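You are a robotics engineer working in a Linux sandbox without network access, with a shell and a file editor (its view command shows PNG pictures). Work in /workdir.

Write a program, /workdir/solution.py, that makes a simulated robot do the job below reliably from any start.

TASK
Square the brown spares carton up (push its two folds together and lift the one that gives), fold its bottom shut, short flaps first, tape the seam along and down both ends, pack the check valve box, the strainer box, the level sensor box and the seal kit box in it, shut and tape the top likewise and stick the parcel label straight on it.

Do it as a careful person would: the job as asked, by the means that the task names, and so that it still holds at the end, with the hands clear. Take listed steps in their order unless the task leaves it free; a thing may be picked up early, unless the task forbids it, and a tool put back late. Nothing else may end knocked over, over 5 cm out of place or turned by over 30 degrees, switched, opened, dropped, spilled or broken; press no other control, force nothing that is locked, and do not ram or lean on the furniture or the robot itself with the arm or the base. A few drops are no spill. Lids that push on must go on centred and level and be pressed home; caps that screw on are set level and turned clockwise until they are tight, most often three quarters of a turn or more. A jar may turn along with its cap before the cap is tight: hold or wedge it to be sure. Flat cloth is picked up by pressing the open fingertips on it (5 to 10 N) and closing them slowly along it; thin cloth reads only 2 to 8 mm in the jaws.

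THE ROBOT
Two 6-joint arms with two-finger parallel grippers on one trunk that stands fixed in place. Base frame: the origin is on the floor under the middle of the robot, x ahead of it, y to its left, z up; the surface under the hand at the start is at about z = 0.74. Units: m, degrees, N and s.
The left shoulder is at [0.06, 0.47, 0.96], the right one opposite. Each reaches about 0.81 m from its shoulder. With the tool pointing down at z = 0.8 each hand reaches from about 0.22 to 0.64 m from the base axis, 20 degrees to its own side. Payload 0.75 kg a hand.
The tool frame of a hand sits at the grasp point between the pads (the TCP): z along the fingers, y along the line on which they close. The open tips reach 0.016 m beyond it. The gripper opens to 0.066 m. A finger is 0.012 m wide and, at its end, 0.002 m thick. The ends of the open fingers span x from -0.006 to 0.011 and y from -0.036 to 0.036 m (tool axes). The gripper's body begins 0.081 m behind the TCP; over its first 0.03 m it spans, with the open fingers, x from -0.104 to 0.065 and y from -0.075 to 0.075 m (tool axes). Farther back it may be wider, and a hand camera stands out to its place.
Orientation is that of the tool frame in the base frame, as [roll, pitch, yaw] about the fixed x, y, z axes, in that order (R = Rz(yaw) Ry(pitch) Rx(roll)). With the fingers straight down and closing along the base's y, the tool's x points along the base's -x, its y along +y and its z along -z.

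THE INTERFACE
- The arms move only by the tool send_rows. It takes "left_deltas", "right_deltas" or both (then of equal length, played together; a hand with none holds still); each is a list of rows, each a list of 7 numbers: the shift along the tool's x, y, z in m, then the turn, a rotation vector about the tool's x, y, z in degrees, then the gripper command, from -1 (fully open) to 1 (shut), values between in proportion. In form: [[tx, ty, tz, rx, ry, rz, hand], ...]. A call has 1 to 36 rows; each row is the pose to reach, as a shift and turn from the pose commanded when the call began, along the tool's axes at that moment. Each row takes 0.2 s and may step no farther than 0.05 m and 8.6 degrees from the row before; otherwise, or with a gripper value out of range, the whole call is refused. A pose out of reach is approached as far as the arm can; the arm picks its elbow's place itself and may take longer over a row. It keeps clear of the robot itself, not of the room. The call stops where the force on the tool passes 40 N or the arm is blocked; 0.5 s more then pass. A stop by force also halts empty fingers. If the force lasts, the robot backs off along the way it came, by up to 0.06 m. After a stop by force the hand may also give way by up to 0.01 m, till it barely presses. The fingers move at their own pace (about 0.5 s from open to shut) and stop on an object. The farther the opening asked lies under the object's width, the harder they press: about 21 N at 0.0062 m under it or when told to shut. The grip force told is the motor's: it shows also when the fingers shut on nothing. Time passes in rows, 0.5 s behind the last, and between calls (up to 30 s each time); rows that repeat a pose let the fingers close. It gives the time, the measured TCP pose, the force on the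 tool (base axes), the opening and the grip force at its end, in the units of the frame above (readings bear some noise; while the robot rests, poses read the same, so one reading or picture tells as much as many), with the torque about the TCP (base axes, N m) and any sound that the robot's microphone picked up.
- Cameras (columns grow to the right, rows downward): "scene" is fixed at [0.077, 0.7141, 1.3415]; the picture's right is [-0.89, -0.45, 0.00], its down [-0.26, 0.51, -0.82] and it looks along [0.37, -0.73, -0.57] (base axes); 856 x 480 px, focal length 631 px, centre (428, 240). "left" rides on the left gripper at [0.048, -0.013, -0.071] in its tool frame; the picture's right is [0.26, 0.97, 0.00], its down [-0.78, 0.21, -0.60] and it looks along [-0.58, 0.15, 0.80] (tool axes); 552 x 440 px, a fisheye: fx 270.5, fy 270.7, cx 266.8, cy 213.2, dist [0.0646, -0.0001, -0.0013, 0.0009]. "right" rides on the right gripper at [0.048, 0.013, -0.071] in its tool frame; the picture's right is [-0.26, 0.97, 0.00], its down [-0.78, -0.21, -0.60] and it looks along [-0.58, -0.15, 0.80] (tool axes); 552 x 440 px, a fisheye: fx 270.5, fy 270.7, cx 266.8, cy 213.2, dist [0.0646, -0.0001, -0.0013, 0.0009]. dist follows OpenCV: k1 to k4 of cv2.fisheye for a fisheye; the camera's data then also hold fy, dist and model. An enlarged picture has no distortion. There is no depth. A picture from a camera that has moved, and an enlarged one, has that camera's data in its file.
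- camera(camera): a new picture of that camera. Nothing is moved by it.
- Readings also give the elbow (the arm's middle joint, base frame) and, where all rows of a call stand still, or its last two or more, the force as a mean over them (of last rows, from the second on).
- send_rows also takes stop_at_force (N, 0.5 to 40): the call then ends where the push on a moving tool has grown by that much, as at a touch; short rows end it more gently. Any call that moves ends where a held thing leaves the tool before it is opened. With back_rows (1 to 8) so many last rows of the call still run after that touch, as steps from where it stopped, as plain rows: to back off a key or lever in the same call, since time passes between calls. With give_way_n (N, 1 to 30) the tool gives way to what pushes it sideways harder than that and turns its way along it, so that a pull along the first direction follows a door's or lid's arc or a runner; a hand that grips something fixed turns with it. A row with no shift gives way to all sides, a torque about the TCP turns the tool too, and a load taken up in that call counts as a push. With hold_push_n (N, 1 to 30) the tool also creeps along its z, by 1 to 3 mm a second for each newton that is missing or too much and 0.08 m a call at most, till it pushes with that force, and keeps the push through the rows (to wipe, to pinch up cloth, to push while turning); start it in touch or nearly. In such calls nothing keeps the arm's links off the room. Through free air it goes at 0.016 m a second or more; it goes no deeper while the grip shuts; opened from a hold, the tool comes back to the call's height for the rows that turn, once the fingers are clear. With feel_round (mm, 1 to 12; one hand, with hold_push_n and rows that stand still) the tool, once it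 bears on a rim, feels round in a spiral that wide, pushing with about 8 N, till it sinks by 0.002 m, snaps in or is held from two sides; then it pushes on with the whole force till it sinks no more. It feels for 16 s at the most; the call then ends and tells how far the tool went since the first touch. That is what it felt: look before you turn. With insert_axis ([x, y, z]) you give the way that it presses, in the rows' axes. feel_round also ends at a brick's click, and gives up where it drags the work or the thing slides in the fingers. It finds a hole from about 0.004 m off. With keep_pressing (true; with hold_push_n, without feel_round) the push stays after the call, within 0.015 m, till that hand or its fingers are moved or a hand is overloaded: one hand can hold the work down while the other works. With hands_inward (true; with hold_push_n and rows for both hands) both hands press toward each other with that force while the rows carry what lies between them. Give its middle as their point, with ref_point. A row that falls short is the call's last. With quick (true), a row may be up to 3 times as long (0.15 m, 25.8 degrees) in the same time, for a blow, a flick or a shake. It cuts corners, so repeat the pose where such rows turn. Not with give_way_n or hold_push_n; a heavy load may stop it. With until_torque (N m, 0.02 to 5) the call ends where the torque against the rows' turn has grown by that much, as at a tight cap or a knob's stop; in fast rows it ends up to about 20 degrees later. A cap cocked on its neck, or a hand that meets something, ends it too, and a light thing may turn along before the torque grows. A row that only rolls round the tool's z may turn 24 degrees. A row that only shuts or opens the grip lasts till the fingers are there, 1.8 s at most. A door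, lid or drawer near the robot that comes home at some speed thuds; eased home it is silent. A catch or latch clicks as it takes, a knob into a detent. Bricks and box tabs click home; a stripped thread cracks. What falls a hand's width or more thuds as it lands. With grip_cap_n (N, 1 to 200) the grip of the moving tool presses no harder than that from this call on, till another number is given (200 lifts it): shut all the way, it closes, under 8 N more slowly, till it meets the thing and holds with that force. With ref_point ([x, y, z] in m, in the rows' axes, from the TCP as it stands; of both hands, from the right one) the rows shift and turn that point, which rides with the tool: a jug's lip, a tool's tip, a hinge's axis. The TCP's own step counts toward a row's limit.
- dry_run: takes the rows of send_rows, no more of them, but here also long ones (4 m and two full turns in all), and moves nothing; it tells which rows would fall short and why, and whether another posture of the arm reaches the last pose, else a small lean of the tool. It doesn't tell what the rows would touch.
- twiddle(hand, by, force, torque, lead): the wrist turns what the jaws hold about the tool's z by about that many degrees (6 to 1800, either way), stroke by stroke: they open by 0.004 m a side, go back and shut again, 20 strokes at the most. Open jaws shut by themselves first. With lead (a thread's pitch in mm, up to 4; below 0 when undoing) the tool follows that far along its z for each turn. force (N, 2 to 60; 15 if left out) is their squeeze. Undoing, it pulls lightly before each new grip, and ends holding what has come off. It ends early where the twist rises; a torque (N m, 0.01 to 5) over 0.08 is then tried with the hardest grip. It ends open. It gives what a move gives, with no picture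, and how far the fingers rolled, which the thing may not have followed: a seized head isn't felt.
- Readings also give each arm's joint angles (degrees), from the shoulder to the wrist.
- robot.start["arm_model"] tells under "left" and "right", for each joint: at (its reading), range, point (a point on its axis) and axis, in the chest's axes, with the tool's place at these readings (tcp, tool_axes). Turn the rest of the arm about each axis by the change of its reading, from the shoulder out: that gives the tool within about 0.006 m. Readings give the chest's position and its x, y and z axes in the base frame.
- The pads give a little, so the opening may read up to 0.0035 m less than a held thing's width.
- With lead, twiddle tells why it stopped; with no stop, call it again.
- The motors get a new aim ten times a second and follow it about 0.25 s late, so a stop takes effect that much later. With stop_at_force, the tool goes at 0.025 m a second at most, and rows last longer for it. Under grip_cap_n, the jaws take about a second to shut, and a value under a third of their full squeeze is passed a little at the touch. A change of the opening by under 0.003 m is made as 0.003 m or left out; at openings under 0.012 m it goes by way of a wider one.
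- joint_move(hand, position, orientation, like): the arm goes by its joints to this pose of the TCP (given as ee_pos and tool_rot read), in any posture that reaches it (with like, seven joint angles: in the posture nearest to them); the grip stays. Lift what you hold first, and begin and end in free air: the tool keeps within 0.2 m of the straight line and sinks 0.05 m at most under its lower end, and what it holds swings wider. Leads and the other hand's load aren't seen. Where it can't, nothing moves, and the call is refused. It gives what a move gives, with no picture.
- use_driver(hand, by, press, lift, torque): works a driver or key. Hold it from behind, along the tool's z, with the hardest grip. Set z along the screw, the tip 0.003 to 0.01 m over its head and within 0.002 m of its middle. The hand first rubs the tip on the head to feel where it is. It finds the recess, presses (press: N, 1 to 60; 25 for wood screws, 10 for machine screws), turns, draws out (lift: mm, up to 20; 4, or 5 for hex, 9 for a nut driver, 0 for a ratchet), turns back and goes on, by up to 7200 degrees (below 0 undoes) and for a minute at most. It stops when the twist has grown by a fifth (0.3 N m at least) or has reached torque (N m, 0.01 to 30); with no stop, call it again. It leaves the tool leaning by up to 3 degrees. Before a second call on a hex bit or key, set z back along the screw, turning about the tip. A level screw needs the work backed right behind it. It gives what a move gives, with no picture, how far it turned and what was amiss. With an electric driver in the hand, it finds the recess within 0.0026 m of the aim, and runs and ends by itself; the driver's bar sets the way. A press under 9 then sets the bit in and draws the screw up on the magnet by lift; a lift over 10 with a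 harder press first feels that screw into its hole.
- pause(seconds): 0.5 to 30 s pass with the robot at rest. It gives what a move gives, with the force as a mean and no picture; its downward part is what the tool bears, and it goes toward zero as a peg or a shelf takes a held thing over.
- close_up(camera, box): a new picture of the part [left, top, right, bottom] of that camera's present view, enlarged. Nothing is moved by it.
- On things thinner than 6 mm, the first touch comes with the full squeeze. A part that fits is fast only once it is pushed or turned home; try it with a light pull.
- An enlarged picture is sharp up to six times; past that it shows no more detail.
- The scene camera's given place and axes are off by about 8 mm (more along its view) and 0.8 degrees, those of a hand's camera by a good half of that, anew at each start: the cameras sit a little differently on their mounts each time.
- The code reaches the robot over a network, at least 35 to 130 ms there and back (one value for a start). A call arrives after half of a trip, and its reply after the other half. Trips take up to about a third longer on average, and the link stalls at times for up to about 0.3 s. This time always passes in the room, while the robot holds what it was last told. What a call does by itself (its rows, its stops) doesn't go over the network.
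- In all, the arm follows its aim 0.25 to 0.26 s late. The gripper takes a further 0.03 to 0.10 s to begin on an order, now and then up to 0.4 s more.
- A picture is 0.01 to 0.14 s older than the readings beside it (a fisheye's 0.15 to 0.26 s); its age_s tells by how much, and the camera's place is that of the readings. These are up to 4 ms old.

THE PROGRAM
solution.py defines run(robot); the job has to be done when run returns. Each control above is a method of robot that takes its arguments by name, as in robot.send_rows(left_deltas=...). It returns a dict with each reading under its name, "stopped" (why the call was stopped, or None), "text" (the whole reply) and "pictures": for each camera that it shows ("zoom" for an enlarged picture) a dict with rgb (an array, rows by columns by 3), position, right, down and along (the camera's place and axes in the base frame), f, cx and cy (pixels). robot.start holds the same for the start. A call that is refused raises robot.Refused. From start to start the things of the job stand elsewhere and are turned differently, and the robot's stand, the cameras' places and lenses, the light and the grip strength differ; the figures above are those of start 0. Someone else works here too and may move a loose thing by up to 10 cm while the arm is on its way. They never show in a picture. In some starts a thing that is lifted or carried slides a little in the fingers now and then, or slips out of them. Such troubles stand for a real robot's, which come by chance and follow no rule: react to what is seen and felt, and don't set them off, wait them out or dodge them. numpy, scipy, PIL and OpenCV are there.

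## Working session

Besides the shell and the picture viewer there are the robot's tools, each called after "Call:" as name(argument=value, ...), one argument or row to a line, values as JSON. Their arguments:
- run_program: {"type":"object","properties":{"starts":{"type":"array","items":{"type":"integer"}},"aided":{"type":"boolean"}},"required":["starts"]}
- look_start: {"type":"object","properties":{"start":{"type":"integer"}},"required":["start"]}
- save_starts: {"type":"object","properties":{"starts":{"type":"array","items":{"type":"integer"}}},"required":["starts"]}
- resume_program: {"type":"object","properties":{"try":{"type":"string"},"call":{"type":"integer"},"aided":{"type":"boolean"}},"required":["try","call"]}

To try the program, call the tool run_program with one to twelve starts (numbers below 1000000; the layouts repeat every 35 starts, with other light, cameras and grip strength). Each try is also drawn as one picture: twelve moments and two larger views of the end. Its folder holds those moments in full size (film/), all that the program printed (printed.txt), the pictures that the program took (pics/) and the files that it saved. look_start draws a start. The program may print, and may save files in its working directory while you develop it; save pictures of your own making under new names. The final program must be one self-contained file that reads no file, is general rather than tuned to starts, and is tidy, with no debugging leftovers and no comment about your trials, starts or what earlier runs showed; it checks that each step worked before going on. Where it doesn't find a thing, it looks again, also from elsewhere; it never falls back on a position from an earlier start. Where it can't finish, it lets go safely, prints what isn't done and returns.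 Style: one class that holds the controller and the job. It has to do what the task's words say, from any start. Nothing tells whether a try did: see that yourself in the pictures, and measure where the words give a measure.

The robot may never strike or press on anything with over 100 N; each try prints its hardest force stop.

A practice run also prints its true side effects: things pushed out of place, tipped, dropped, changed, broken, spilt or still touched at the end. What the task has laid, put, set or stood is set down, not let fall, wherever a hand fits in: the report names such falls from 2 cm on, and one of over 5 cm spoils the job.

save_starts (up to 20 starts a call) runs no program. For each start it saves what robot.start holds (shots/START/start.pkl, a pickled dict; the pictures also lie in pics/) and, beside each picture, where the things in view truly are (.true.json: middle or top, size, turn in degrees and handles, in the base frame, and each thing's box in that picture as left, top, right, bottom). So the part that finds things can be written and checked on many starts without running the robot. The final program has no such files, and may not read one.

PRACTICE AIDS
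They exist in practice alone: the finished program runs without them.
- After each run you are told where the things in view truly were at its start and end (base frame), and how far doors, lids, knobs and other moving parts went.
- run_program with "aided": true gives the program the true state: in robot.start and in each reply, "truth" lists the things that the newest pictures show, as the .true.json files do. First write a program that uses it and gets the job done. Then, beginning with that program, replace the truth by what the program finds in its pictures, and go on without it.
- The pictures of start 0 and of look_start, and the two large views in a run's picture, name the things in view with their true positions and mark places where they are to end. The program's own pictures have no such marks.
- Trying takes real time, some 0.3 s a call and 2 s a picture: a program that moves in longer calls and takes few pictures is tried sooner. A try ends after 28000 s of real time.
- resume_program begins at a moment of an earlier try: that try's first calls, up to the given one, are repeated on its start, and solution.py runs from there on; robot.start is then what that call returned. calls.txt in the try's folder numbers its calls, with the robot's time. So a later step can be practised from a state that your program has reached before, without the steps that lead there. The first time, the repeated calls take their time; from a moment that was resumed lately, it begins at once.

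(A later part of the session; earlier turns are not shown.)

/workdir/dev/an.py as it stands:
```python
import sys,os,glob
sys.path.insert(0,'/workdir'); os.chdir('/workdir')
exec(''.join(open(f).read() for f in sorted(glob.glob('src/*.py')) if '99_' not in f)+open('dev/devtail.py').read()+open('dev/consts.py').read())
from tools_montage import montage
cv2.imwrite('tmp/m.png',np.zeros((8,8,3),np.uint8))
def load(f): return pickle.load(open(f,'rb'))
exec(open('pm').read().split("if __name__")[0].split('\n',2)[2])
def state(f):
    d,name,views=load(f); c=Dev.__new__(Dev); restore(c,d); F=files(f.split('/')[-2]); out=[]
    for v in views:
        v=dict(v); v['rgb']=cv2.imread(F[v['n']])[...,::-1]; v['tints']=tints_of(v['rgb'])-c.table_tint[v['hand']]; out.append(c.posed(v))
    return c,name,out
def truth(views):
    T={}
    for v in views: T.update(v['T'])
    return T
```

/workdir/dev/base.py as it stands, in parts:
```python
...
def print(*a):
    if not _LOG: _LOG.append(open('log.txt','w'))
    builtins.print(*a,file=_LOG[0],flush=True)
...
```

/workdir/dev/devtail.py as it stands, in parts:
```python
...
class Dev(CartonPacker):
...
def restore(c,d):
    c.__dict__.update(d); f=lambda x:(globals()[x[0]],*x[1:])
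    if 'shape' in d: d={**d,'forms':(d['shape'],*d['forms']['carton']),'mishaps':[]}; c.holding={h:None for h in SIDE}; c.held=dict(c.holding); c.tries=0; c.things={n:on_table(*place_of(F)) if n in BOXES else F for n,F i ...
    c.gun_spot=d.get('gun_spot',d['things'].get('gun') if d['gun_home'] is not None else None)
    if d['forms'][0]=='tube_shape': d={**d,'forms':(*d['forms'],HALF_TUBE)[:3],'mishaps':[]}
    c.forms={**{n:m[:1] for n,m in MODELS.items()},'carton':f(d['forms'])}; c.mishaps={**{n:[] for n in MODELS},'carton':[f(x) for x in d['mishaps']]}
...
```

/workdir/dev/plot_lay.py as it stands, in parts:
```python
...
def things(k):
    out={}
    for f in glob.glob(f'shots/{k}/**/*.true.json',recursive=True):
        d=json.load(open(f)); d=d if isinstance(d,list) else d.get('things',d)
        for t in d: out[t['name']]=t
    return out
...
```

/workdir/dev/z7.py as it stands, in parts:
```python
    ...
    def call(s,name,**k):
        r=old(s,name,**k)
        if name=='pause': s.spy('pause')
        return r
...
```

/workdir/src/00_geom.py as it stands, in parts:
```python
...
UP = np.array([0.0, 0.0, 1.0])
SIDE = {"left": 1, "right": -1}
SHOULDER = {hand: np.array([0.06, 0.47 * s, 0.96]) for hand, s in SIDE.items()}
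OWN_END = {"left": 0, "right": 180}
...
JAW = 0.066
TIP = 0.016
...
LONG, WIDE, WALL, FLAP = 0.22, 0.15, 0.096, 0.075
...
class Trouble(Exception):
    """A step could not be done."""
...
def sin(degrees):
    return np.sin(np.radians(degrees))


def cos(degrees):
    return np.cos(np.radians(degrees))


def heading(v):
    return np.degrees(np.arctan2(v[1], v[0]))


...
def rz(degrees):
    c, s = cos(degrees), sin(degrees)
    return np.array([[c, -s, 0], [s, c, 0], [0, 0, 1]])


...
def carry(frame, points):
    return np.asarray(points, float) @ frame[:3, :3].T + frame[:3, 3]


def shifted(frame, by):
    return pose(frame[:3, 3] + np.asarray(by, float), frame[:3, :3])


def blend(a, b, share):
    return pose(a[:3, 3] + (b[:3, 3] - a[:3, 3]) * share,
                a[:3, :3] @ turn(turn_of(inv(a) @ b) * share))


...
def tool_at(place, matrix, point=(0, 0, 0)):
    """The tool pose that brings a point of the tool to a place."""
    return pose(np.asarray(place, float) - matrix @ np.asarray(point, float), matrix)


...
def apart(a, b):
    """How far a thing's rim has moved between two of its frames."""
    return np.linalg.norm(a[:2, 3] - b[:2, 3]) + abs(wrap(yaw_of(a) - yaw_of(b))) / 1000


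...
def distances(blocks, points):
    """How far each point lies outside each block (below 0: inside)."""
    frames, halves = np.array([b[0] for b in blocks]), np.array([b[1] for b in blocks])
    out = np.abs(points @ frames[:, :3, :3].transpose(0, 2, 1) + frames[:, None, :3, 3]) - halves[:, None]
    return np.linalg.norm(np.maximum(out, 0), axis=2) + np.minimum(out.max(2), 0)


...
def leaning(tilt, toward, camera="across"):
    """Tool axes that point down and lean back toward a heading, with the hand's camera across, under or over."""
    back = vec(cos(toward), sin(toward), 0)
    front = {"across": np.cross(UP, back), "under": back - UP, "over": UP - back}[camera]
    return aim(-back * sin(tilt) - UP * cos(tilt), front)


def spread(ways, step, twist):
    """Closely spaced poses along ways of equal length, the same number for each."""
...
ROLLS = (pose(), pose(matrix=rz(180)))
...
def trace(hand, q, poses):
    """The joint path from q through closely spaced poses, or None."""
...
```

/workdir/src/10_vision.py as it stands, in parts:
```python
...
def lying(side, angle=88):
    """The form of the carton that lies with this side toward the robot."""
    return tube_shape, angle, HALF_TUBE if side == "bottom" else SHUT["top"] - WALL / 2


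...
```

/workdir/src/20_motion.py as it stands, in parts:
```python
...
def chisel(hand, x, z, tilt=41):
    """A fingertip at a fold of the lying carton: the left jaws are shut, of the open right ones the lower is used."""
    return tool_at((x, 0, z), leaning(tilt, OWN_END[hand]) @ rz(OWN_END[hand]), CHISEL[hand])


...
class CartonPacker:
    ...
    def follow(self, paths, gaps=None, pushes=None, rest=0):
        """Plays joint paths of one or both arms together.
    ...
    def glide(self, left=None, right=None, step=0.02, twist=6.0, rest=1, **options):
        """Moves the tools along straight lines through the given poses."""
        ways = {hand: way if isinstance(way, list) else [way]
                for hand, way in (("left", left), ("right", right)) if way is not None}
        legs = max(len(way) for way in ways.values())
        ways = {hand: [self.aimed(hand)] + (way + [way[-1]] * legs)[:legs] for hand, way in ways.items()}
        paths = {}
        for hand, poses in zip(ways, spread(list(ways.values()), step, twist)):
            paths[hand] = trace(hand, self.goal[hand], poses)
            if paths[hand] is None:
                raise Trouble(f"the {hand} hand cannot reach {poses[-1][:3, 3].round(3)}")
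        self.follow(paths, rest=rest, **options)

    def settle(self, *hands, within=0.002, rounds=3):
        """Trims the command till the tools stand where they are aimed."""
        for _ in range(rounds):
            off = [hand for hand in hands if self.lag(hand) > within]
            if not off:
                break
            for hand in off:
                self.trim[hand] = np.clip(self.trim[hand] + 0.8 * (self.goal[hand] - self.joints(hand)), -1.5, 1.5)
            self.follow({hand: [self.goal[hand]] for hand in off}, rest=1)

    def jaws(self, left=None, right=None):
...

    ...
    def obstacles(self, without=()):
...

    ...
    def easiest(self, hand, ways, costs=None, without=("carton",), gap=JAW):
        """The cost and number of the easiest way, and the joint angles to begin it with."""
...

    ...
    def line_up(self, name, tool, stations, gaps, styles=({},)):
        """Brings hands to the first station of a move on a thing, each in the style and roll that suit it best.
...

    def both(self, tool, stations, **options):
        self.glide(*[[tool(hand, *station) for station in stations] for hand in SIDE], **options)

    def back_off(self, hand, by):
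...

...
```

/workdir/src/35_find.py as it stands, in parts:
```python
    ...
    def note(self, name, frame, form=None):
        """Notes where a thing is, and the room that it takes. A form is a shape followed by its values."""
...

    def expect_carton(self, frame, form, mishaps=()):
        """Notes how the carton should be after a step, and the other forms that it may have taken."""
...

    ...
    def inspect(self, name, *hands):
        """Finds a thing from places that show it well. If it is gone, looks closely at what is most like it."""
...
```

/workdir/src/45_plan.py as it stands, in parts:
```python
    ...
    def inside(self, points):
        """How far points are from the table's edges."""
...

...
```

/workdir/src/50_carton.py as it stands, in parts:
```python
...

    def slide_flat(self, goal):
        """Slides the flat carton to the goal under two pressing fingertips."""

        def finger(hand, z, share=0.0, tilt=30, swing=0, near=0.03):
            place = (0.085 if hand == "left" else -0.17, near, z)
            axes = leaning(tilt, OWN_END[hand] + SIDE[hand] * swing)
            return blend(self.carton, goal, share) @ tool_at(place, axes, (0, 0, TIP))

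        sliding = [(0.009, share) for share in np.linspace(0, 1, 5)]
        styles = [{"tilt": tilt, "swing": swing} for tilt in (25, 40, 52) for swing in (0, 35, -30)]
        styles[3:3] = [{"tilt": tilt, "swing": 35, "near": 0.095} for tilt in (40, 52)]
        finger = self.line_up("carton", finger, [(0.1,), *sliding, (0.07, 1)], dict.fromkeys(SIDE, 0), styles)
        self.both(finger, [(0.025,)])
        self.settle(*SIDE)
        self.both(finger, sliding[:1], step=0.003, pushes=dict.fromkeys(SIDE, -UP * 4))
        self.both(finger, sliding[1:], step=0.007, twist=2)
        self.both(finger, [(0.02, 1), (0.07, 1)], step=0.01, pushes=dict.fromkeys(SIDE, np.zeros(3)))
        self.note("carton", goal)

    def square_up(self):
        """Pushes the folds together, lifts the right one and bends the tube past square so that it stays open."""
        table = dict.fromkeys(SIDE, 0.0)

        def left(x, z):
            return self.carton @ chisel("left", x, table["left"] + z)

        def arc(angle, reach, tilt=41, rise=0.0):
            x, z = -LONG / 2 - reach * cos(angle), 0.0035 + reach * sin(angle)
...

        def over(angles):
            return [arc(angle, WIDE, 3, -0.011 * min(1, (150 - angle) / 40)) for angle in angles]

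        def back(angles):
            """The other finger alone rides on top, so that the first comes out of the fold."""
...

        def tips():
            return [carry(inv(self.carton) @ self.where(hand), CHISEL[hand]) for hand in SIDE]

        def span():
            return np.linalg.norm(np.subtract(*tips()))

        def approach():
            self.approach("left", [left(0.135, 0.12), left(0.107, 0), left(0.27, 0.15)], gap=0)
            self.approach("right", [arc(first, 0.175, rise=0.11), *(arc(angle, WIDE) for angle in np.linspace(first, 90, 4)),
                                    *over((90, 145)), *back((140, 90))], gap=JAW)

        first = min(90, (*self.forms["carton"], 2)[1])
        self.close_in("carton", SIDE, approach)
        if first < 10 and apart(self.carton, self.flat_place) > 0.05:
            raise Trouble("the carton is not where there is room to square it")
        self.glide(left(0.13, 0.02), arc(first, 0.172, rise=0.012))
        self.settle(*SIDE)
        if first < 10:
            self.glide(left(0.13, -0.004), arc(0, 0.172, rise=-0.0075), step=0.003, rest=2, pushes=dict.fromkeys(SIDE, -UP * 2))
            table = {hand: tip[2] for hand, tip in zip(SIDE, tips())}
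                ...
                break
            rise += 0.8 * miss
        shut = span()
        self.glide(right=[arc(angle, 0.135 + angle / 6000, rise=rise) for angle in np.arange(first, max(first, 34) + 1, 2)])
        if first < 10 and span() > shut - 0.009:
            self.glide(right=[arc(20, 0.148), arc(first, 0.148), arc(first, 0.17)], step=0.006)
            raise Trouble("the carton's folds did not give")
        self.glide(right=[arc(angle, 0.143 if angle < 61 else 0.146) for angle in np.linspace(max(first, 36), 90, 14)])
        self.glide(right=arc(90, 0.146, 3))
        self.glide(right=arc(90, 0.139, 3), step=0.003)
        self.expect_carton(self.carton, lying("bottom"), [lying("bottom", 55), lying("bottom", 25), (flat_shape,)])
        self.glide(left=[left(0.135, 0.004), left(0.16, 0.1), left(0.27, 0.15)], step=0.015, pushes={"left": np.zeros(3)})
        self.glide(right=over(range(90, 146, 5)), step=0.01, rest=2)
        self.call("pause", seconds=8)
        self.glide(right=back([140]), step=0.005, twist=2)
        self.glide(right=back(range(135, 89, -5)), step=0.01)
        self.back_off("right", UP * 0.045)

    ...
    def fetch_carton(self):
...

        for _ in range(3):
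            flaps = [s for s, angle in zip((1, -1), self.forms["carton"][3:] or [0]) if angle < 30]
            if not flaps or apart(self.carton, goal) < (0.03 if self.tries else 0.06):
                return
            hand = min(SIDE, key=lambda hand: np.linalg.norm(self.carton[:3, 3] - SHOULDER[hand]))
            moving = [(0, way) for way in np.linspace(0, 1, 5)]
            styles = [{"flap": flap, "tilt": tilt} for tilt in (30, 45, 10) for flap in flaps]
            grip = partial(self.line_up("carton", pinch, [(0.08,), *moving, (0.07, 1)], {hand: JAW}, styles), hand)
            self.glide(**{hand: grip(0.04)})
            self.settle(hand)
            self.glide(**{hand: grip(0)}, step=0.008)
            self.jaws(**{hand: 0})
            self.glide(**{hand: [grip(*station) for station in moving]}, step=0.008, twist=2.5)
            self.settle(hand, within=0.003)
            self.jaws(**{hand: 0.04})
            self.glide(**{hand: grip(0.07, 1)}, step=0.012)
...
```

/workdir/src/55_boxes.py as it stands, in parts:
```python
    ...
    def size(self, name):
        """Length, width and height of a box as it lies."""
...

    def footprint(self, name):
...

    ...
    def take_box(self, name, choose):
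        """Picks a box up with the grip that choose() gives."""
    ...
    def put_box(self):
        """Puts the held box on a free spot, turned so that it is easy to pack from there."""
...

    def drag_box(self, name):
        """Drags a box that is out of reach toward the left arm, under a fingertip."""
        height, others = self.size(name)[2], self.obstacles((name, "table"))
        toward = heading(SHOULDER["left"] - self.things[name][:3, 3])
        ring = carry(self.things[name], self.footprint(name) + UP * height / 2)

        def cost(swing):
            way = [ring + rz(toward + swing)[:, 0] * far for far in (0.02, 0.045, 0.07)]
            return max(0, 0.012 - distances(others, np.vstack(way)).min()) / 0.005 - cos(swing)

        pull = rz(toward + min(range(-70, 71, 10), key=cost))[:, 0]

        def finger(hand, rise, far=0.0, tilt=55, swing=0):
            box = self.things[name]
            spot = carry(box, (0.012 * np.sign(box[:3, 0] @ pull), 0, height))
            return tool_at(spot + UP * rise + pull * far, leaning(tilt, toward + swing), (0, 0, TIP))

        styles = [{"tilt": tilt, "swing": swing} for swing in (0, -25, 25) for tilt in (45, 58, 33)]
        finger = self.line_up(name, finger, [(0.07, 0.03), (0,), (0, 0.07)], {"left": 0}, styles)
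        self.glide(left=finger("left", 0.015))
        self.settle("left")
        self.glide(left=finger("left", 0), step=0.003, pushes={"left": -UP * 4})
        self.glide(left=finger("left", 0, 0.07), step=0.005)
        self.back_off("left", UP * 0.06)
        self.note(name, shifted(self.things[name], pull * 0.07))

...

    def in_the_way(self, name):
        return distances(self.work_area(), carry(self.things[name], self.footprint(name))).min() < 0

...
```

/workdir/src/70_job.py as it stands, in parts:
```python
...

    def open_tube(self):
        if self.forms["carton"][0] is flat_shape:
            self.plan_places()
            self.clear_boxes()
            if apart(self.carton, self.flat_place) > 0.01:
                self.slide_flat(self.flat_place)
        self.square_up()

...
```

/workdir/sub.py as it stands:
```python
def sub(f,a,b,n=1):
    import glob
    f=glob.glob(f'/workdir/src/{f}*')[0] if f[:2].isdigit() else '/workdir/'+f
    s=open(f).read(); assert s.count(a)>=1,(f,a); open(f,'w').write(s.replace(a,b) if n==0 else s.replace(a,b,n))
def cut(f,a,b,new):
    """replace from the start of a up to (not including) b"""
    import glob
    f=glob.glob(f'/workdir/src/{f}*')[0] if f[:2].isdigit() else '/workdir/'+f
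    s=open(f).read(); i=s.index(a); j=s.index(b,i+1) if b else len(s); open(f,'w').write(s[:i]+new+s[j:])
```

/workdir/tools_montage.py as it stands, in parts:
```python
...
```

View /workdir/tmp/m.png

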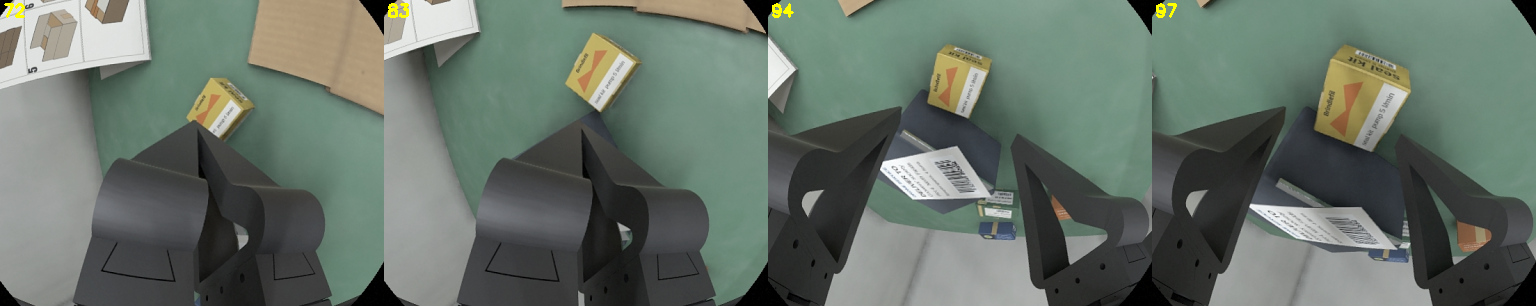

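```bash
cd /workdir; export OMP_NUM_THREADS=1; cat > tmp/e20.py <<'E'
from sub import *
cut('55','    def drag_box','    def in_the_way','''    def drag_box(self, name, choose):
        """Drags a box under a fingertip, to a place where choose() finds an easier grip."""
        start, height, others = self.things[name], self.size(name)[2], self.obstacles((name, "table"))
        toward, ring = heading(SHOULDER["left"] - start[:3, 3]), carry(start, self.footprint(name) + UP * 0.005)
        stations = [(0.07, 0.3), (0,), (0, 0.5), (0, 1), (0.06, 1)]
        styles = [{"tilt": tilt, "swing": swing} for swing in (0, -25, 25) for tilt in (45, 58, 33)]

        def finger(pull, hand, rise, share=0.0, tilt=55, swing=0):
            box = self.things[name]
            spot = carry(box, (0.012 * np.sign(box[:3, 0] @ pull), 0, height))
            return tool_at(spot + UP * rise + pull * share, leaning(tilt, toward + swing), (0, 0, TIP))

        def cost(pull):
            way = np.vstack([ring + pull * share for share in np.linspace(0.3, 1, 5)])
            blocked = max(0, 0.015 - distances(others, way).min(), 0.02 - self.inside(way)) / 0.002
            if blocked > 6:
                return 100 + blocked
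            ways = [[finger(pull, "left", *station, **style) @ roll for station in stations] for style in styles for roll in ROLLS]
            effort = self.easiest("left", ways, without=(name,), gap=0)[0]
            self.things[name] = shifted(start, pull)
            grip = min(choose()[0], 20 + np.linalg.norm(self.things[name][:3, 3] - SHOULDER["left"]) / 0.03)
            self.things[name] = start
            return blocked + 2 * effort + grip + np.linalg.norm(pull) / 0.08

        pull = min((rz(toward + swing)[:, 0] * far for swing in range(-80, 81, 20) for far in (0.06, 0.11, 0.16)), key=cost)
        drag = partial(self.line_up(name, partial(finger, pull), stations, {"left": 0}, styles), "left")
        self.glide(left=drag(0.015))
        self.settle("left")
        self.glide(left=drag(0), step=0.003, pushes={"left": -UP * 4})
        self.glide(left=drag(0, 1), step=0.005)
        self.back_off("left", UP * 0.06)
        self.note(name, shifted(self.things[name], pull))

    def move_box(self, name):
        choose = partial(self.choose_grip, name, (15, 0, 28, 40, 50), leans=(0, 12, -12))
        for _ in range(3):
            if choose()[0] > 9:
                self.drag_box(name, choose)
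                self.inspect(name, "left")
        self.take_box(name, choose)
        self.put_box()

''')
cut('20','        paths = {}\n        for hand, poses in zip(ways, spread','    def settle','''        for finer in (1, 4):
            poses = dict(zip(ways, spread(list(ways.values()), step / finer, twist / finer)))
            paths = {hand: trace(hand, self.goal[hand], poses[hand]) for hand in ways}
            if all(paths.values()):
                return self.follow(paths, rest=rest, **options)
        hand = next(hand for hand in ways if not paths[hand])
        raise Trouble(f"the {hand} hand cannot reach {poses[hand][-1][:3, 3].round(3)}")

''')
cut('50','        def over(angles):','        def tips():','''        def over(angles, sink=0.007):
            """The other finger alone presses on top, so that the first stays out of the gap at the fold."""
            places = [(JAW - LONG / 2 - WIDE * cos(angle), 0, table["right"] + WIDE * sin(angle) - sink) for angle in angles]
            return [self.carton @ tool_at(place, chisel("right", 0, 0, -12)[:3, :3], (0, JAW / 2, TIP)) for place in places]

''')
sub('50','*over((90, 145)), *back((140, 90))]','*over((90, 140))]')
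cut('50','        self.glide(right=arc(90, 0.146, 3))','        self.expect_carton(self.carton, lying("bottom")','''        self.glide(right=arc(90, 0.147, 5))
        self.glide(right=over([90]), step=0.003, twist=2)
''')
cut('50','        self.glide(right=over(range(90, 146, 5))','        self.back_off("right", UP * 0.045)','''        self.glide(right=over(range(90, 141, 5)), step=0.01, rest=2)
        self.call("pause", seconds=8)
        self.glide(right=over(range(135, 89, -5)), step=0.01)
''')
sub('50','''        first = min(90, (*self.forms["carton"], 2)[1])''','''        first = 2 if self.is_flat() else min(90, self.forms["carton"][1] - 4)''')
sub('50','''pushes=dict.fromkeys(SIDE, np.zeros(3)))
        wanted = rise''','''pushes=dict.fromkeys(SIDE, np.zeros(3)))
            self.settle(*(hand for hand in SIDE if self.adrift[hand]))
        wanted = rise''')
sub('70','''    def open_tube(self):
        if self.forms["carton"][0] is flat_shape:
''','''    def is_flat(self):
        shape, *values = self.forms["carton"]
        return shape is flat_shape or shape is tube_shape and values[0] < 14

    def open_tube(self):
        if self.is_flat():
            self.note("carton", self.carton, (flat_shape,))
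''')
E
PYTHONPATH=. python3 tmp/e20.py; cat > tmp/t9.py <<'E'
exec(open('/workdir/dev/an.py').read())
def get(f):
    d,name,views=load(f); c=Dev.__new__(Dev); restore(c,d); return c
class Done(Exception): pass
c=get('runs/066_start67/r0106cart.pkl'); goal=c.flat_place
def finger(hand, z, share=0.0, tilt=30, swing=0, near=0.03):
    return blend(c.carton, goal, share) @ tool_at((0.085 if hand == "left" else -0.17, near, z), leaning(tilt, OWN_END[hand] + SIDE[hand] * swing), (0, 0, TIP))
st=[(0.1,), *[(0.009, s) for s in np.linspace(0, 1, 5)], (0.07, 1)]
for near in (.03,.095):
  for swing in (0,35,-30):
    print(near,swing,[round(float(c.easiest('left',[[finger('left',*s,tilt=t,swing=swing,near=near)@r for s in st] for r in ROLLS],gap=0)[0]),1) for t in (25,40,52)])
c=get('runs/066_start68/r0059leve.pkl'); name='seal kit'; c.blocks.pop('level sensor')
def lu(s,name,tool,*a): print('pull',tool.args); s.things[name]=shifted(s.things[name],tool.args[0]); print(s.things[name][:3,3],choose()[0]); raise Done
Dev.line_up=lu; choose = partial(c.choose_grip, name, (15, 0, 28, 40, 50), leans=(0, 12, -12)); t0=time.time()
try: c.drag_box(name,choose)
except Done: print(time.time()-t0)
E
timeout 250 python3 tmp/t9.py
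```

```text
0.03 0 [inf, inf, inf]
0.03 35 [inf, inf, 14.3]
0.03 -30 [inf, inf, inf]
0.095 0 [inf, inf, inf]
0.095 35 [inf, 23.1, 40.4]
0.095 -30 [inf, inf, inf]
pull (array([-0.1468,  0.0637,  0.    ]),)
[0.416  0.0574 0.74  ] 3.576875845583476
1.1184947490692139
```

```bash
cd /workdir; export OMP_NUM_THREADS=1; cat > tmp/e21.py <<'E'
from sub import *
sub('20','''    def both(self, tool, stations, **options):
        self.glide(*[[tool(hand, *station) for station in stations] for hand in SIDE], **options)''','''    def both(self, tool, stations, hands=SIDE, **options):
        self.glide(**{hand: [tool(hand, *station) for station in stations] for hand in hands}, **options)''')
cut('50','    def slide_flat','    def square_up','''    def slide_flat(self):
        """Slides the flat carton to its place under two fingertips, or under one where the left hand cannot help."""
        goal, spots = self.flat_place, {"left": 0.085, "right": -0.17}

        def finger(hand, z, share=0.0, tilt=30, swing=0):
            axes = leaning(tilt, OWN_END[hand] + SIDE[hand] * swing)
            return blend(self.carton, goal, share) @ tool_at((spots[hand], 0.03 * (len(spots) - 1), z), axes, (0, 0, TIP))

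        sliding = [(0.009, share) for share in np.linspace(0, 1, 5)]
        stations = [(0.1,), *sliding, (0.07, 1)]
        styles = [{"tilt": tilt, "swing": swing} for tilt in (25, 40, 52) for swing in (0, 35, -30)]
        ways = [[finger("left", *station, **style) @ roll for station in stations] for style in styles for roll in ROLLS]
        if self.easiest("left", ways, gap=0)[0] > 6 and np.linalg.norm((self.carton - goal)[:2, 3]) > 0.04:
            spots, middle = {"right": -0.075}, (-0.075, 0, 0)
            goal = shifted(self.carton, carry(goal, middle) - carry(self.carton, middle))
        finger = self.line_up("carton", finger, stations, dict.fromkeys(spots, 0), styles)
        self.both(finger, [(0.025,)], spots)
        self.settle(*spots)
        self.both(finger, sliding[:1], spots, step=0.003, pushes=dict.fromkeys(spots, -UP * 4))
        self.both(finger, sliding[1:], spots, step=0.007, twist=2)
        self.both(finger, [(0.02, 1), (0.07, 1)], spots, step=0.01, pushes=dict.fromkeys(spots, np.zeros(3)))
        self.note("carton", goal)

''')
sub('70','''            if apart(self.carton, self.flat_place) > 0.01:
                self.slide_flat(self.flat_place)''','''            for _ in range(2):
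                if apart(self.carton, self.flat_place) > 0.01:
                    self.slide_flat()''')
cut('50','            grip = partial(self.line_up("carton", pinch, [(0.08,)','            self.note("carton", goal)\n            self.inspect','''            grip = self.line_up("carton", pinch, [(0.08,), *moving, (0.07, 1)], {hand: JAW}, styles)
            self.both(grip, [(0.04,)], [hand])
            self.settle(hand)
            self.both(grip, [(0,)], [hand], step=0.008)
            self.jaws(**{hand: 0})
            self.both(grip, moving, [hand], step=0.008, twist=2.5)
            self.settle(hand, within=0.003)
            self.jaws(**{hand: 0.04})
            self.both(grip, [(0.07, 1)], [hand], step=0.012)
''')
E
PYTHONPATH=. python3 tmp/e21.py; sed -n '/def square_up/,/def check_hold/p' src/50_carton.py | cat -n | tail -32; timeout 280 ./mockall "27 18 2" "19 33 11" 2>&1 | tail -30
```

```text
    31	            raise Trouble("the carton is not where there is room to square it")
    32	        self.glide(left(0.13, 0.02), arc(first, 0.172, rise=0.012))
    33	        self.settle(*SIDE)
    34	        if first < 10:
    35	            self.glide(left(0.13, -0.004), arc(0, 0.172, rise=-0.0075), step=0.003, rest=2, pushes=dict.fromkeys(SIDE, -UP * 2))
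    36	            table = {hand: tip[2] for hand, tip in zip(SIDE, tips())}
    37	            self.glide(left(0.13, 0.02), arc(first, 0.172, rise=0.012), step=0.006, pushes=dict.fromkeys(SIDE, np.zeros(3)))
    38	            self.settle(*(hand for hand in SIDE if self.adrift[hand]))
    39	        wanted = rise = (0, 0.002, -0.0015, 0.001, 0.003)[self.tries % 5]
    40	        for _ in range(3):
    41	            self.glide(left(0.122, 0.001), arc(first, 0.164, rise=rise), step=0.005, pushes={"left": -UP})
    42	            self.glide(left(0.106, 0.001), arc(first, 0.14, rise=rise), step=0.004)
    43	            miss = carry(inv(self.carton) @ arc(first, 0.147, rise=wanted), CHISEL["right"])[2] - tips()[1][2]
    44	            if abs(miss) < 0.001 or first > 10:
    45	                break
    46	            rise += 0.8 * miss
    47	        shut = span()
    48	        self.glide(right=[arc(angle, 0.135 + angle / 6000, rise=rise) for angle in np.arange(first, max(first, 34) + 1, 2)])
    49	        if first < 10 and span() > shut - 0.009:
    50	            self.glide(right=[arc(20, 0.148), arc(first, 0.148), arc(first, 0.17)], step=0.006)
    51	            raise Trouble("the carton's folds did not give")
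    52	        self.glide(right=[arc(angle, 0.143 if angle < 61 else 0.146) for angle in np.linspace(max(first, 36), 90, 14)])
    53	        self.glide(right=arc(90, 0.147, 5))
    54	        self.glide(right=over([90]), step=0.003, twist=2)
    55	        self.expect_carton(self.carton, lying("bottom"), [lying("bottom", 55), lying("bottom", 25), (flat_shape,)])
    56	        self.glide(left=[left(0.135, 0.004), left(0.16, 0.1), left(0.27, 0.15)], step=0.015, pushes={"left": np.zeros(3)})
    57	        self.glide(right=over(range(90, 141, 5)), step=0.01, rest=2)
    58	        self.call("pause", seconds=8)
    59	        self.glide(right=over(range(135, 89, -5)), step=0.01)
    60	        self.back_off("right", UP * 0.045)
    61	
    62	    def check_hold(self):
27 ok t=1110
18 ok t=1125
2 ok t=1202
19 ok t=1142
33 ok t=1163
11 ok t=1143

 27 places [(0.45, -0.12, 75), (0.33, -0.11, 93), (0.34, -0.02, 100)] edge 0.21 tapet {r stand tape_sea: -4} 
 18 places [(0.33, -0.2, 90), (0.3, -0.18, 93), (0.3, -0.06, 100)] edge 0.22 square {r gun square_u: 0, l label square_u: 1} tapet {r stand tape_sea: -4} 
 2 places [(0.38, -0.16, 112), (0.36, -0.06, 93), (0.36, -0.02, 100)] edge 0.27 tapet {r stand tape_sea: -4} 
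 19 places [(0.51, -0.12, 90), (0.41, -0.09, 93), (0.39, -0.03, 93)] edge 0.32 tapet {r stand tape_sea: -4} 
 33 places [(0.4, -0.14, 81), (0.32, -0.08, 100), (0.36, -0.05, 100)] edge 0.22 square {l label drag_box: -13} tapet {r stand tape_sea: -4} 
 11 places [(0.36, -0.05, 101), (0.38, -0.08, 93), (0.38, -0.03, 100)] edge 0.27 tapet {r stand tape_sea: -4} 
```

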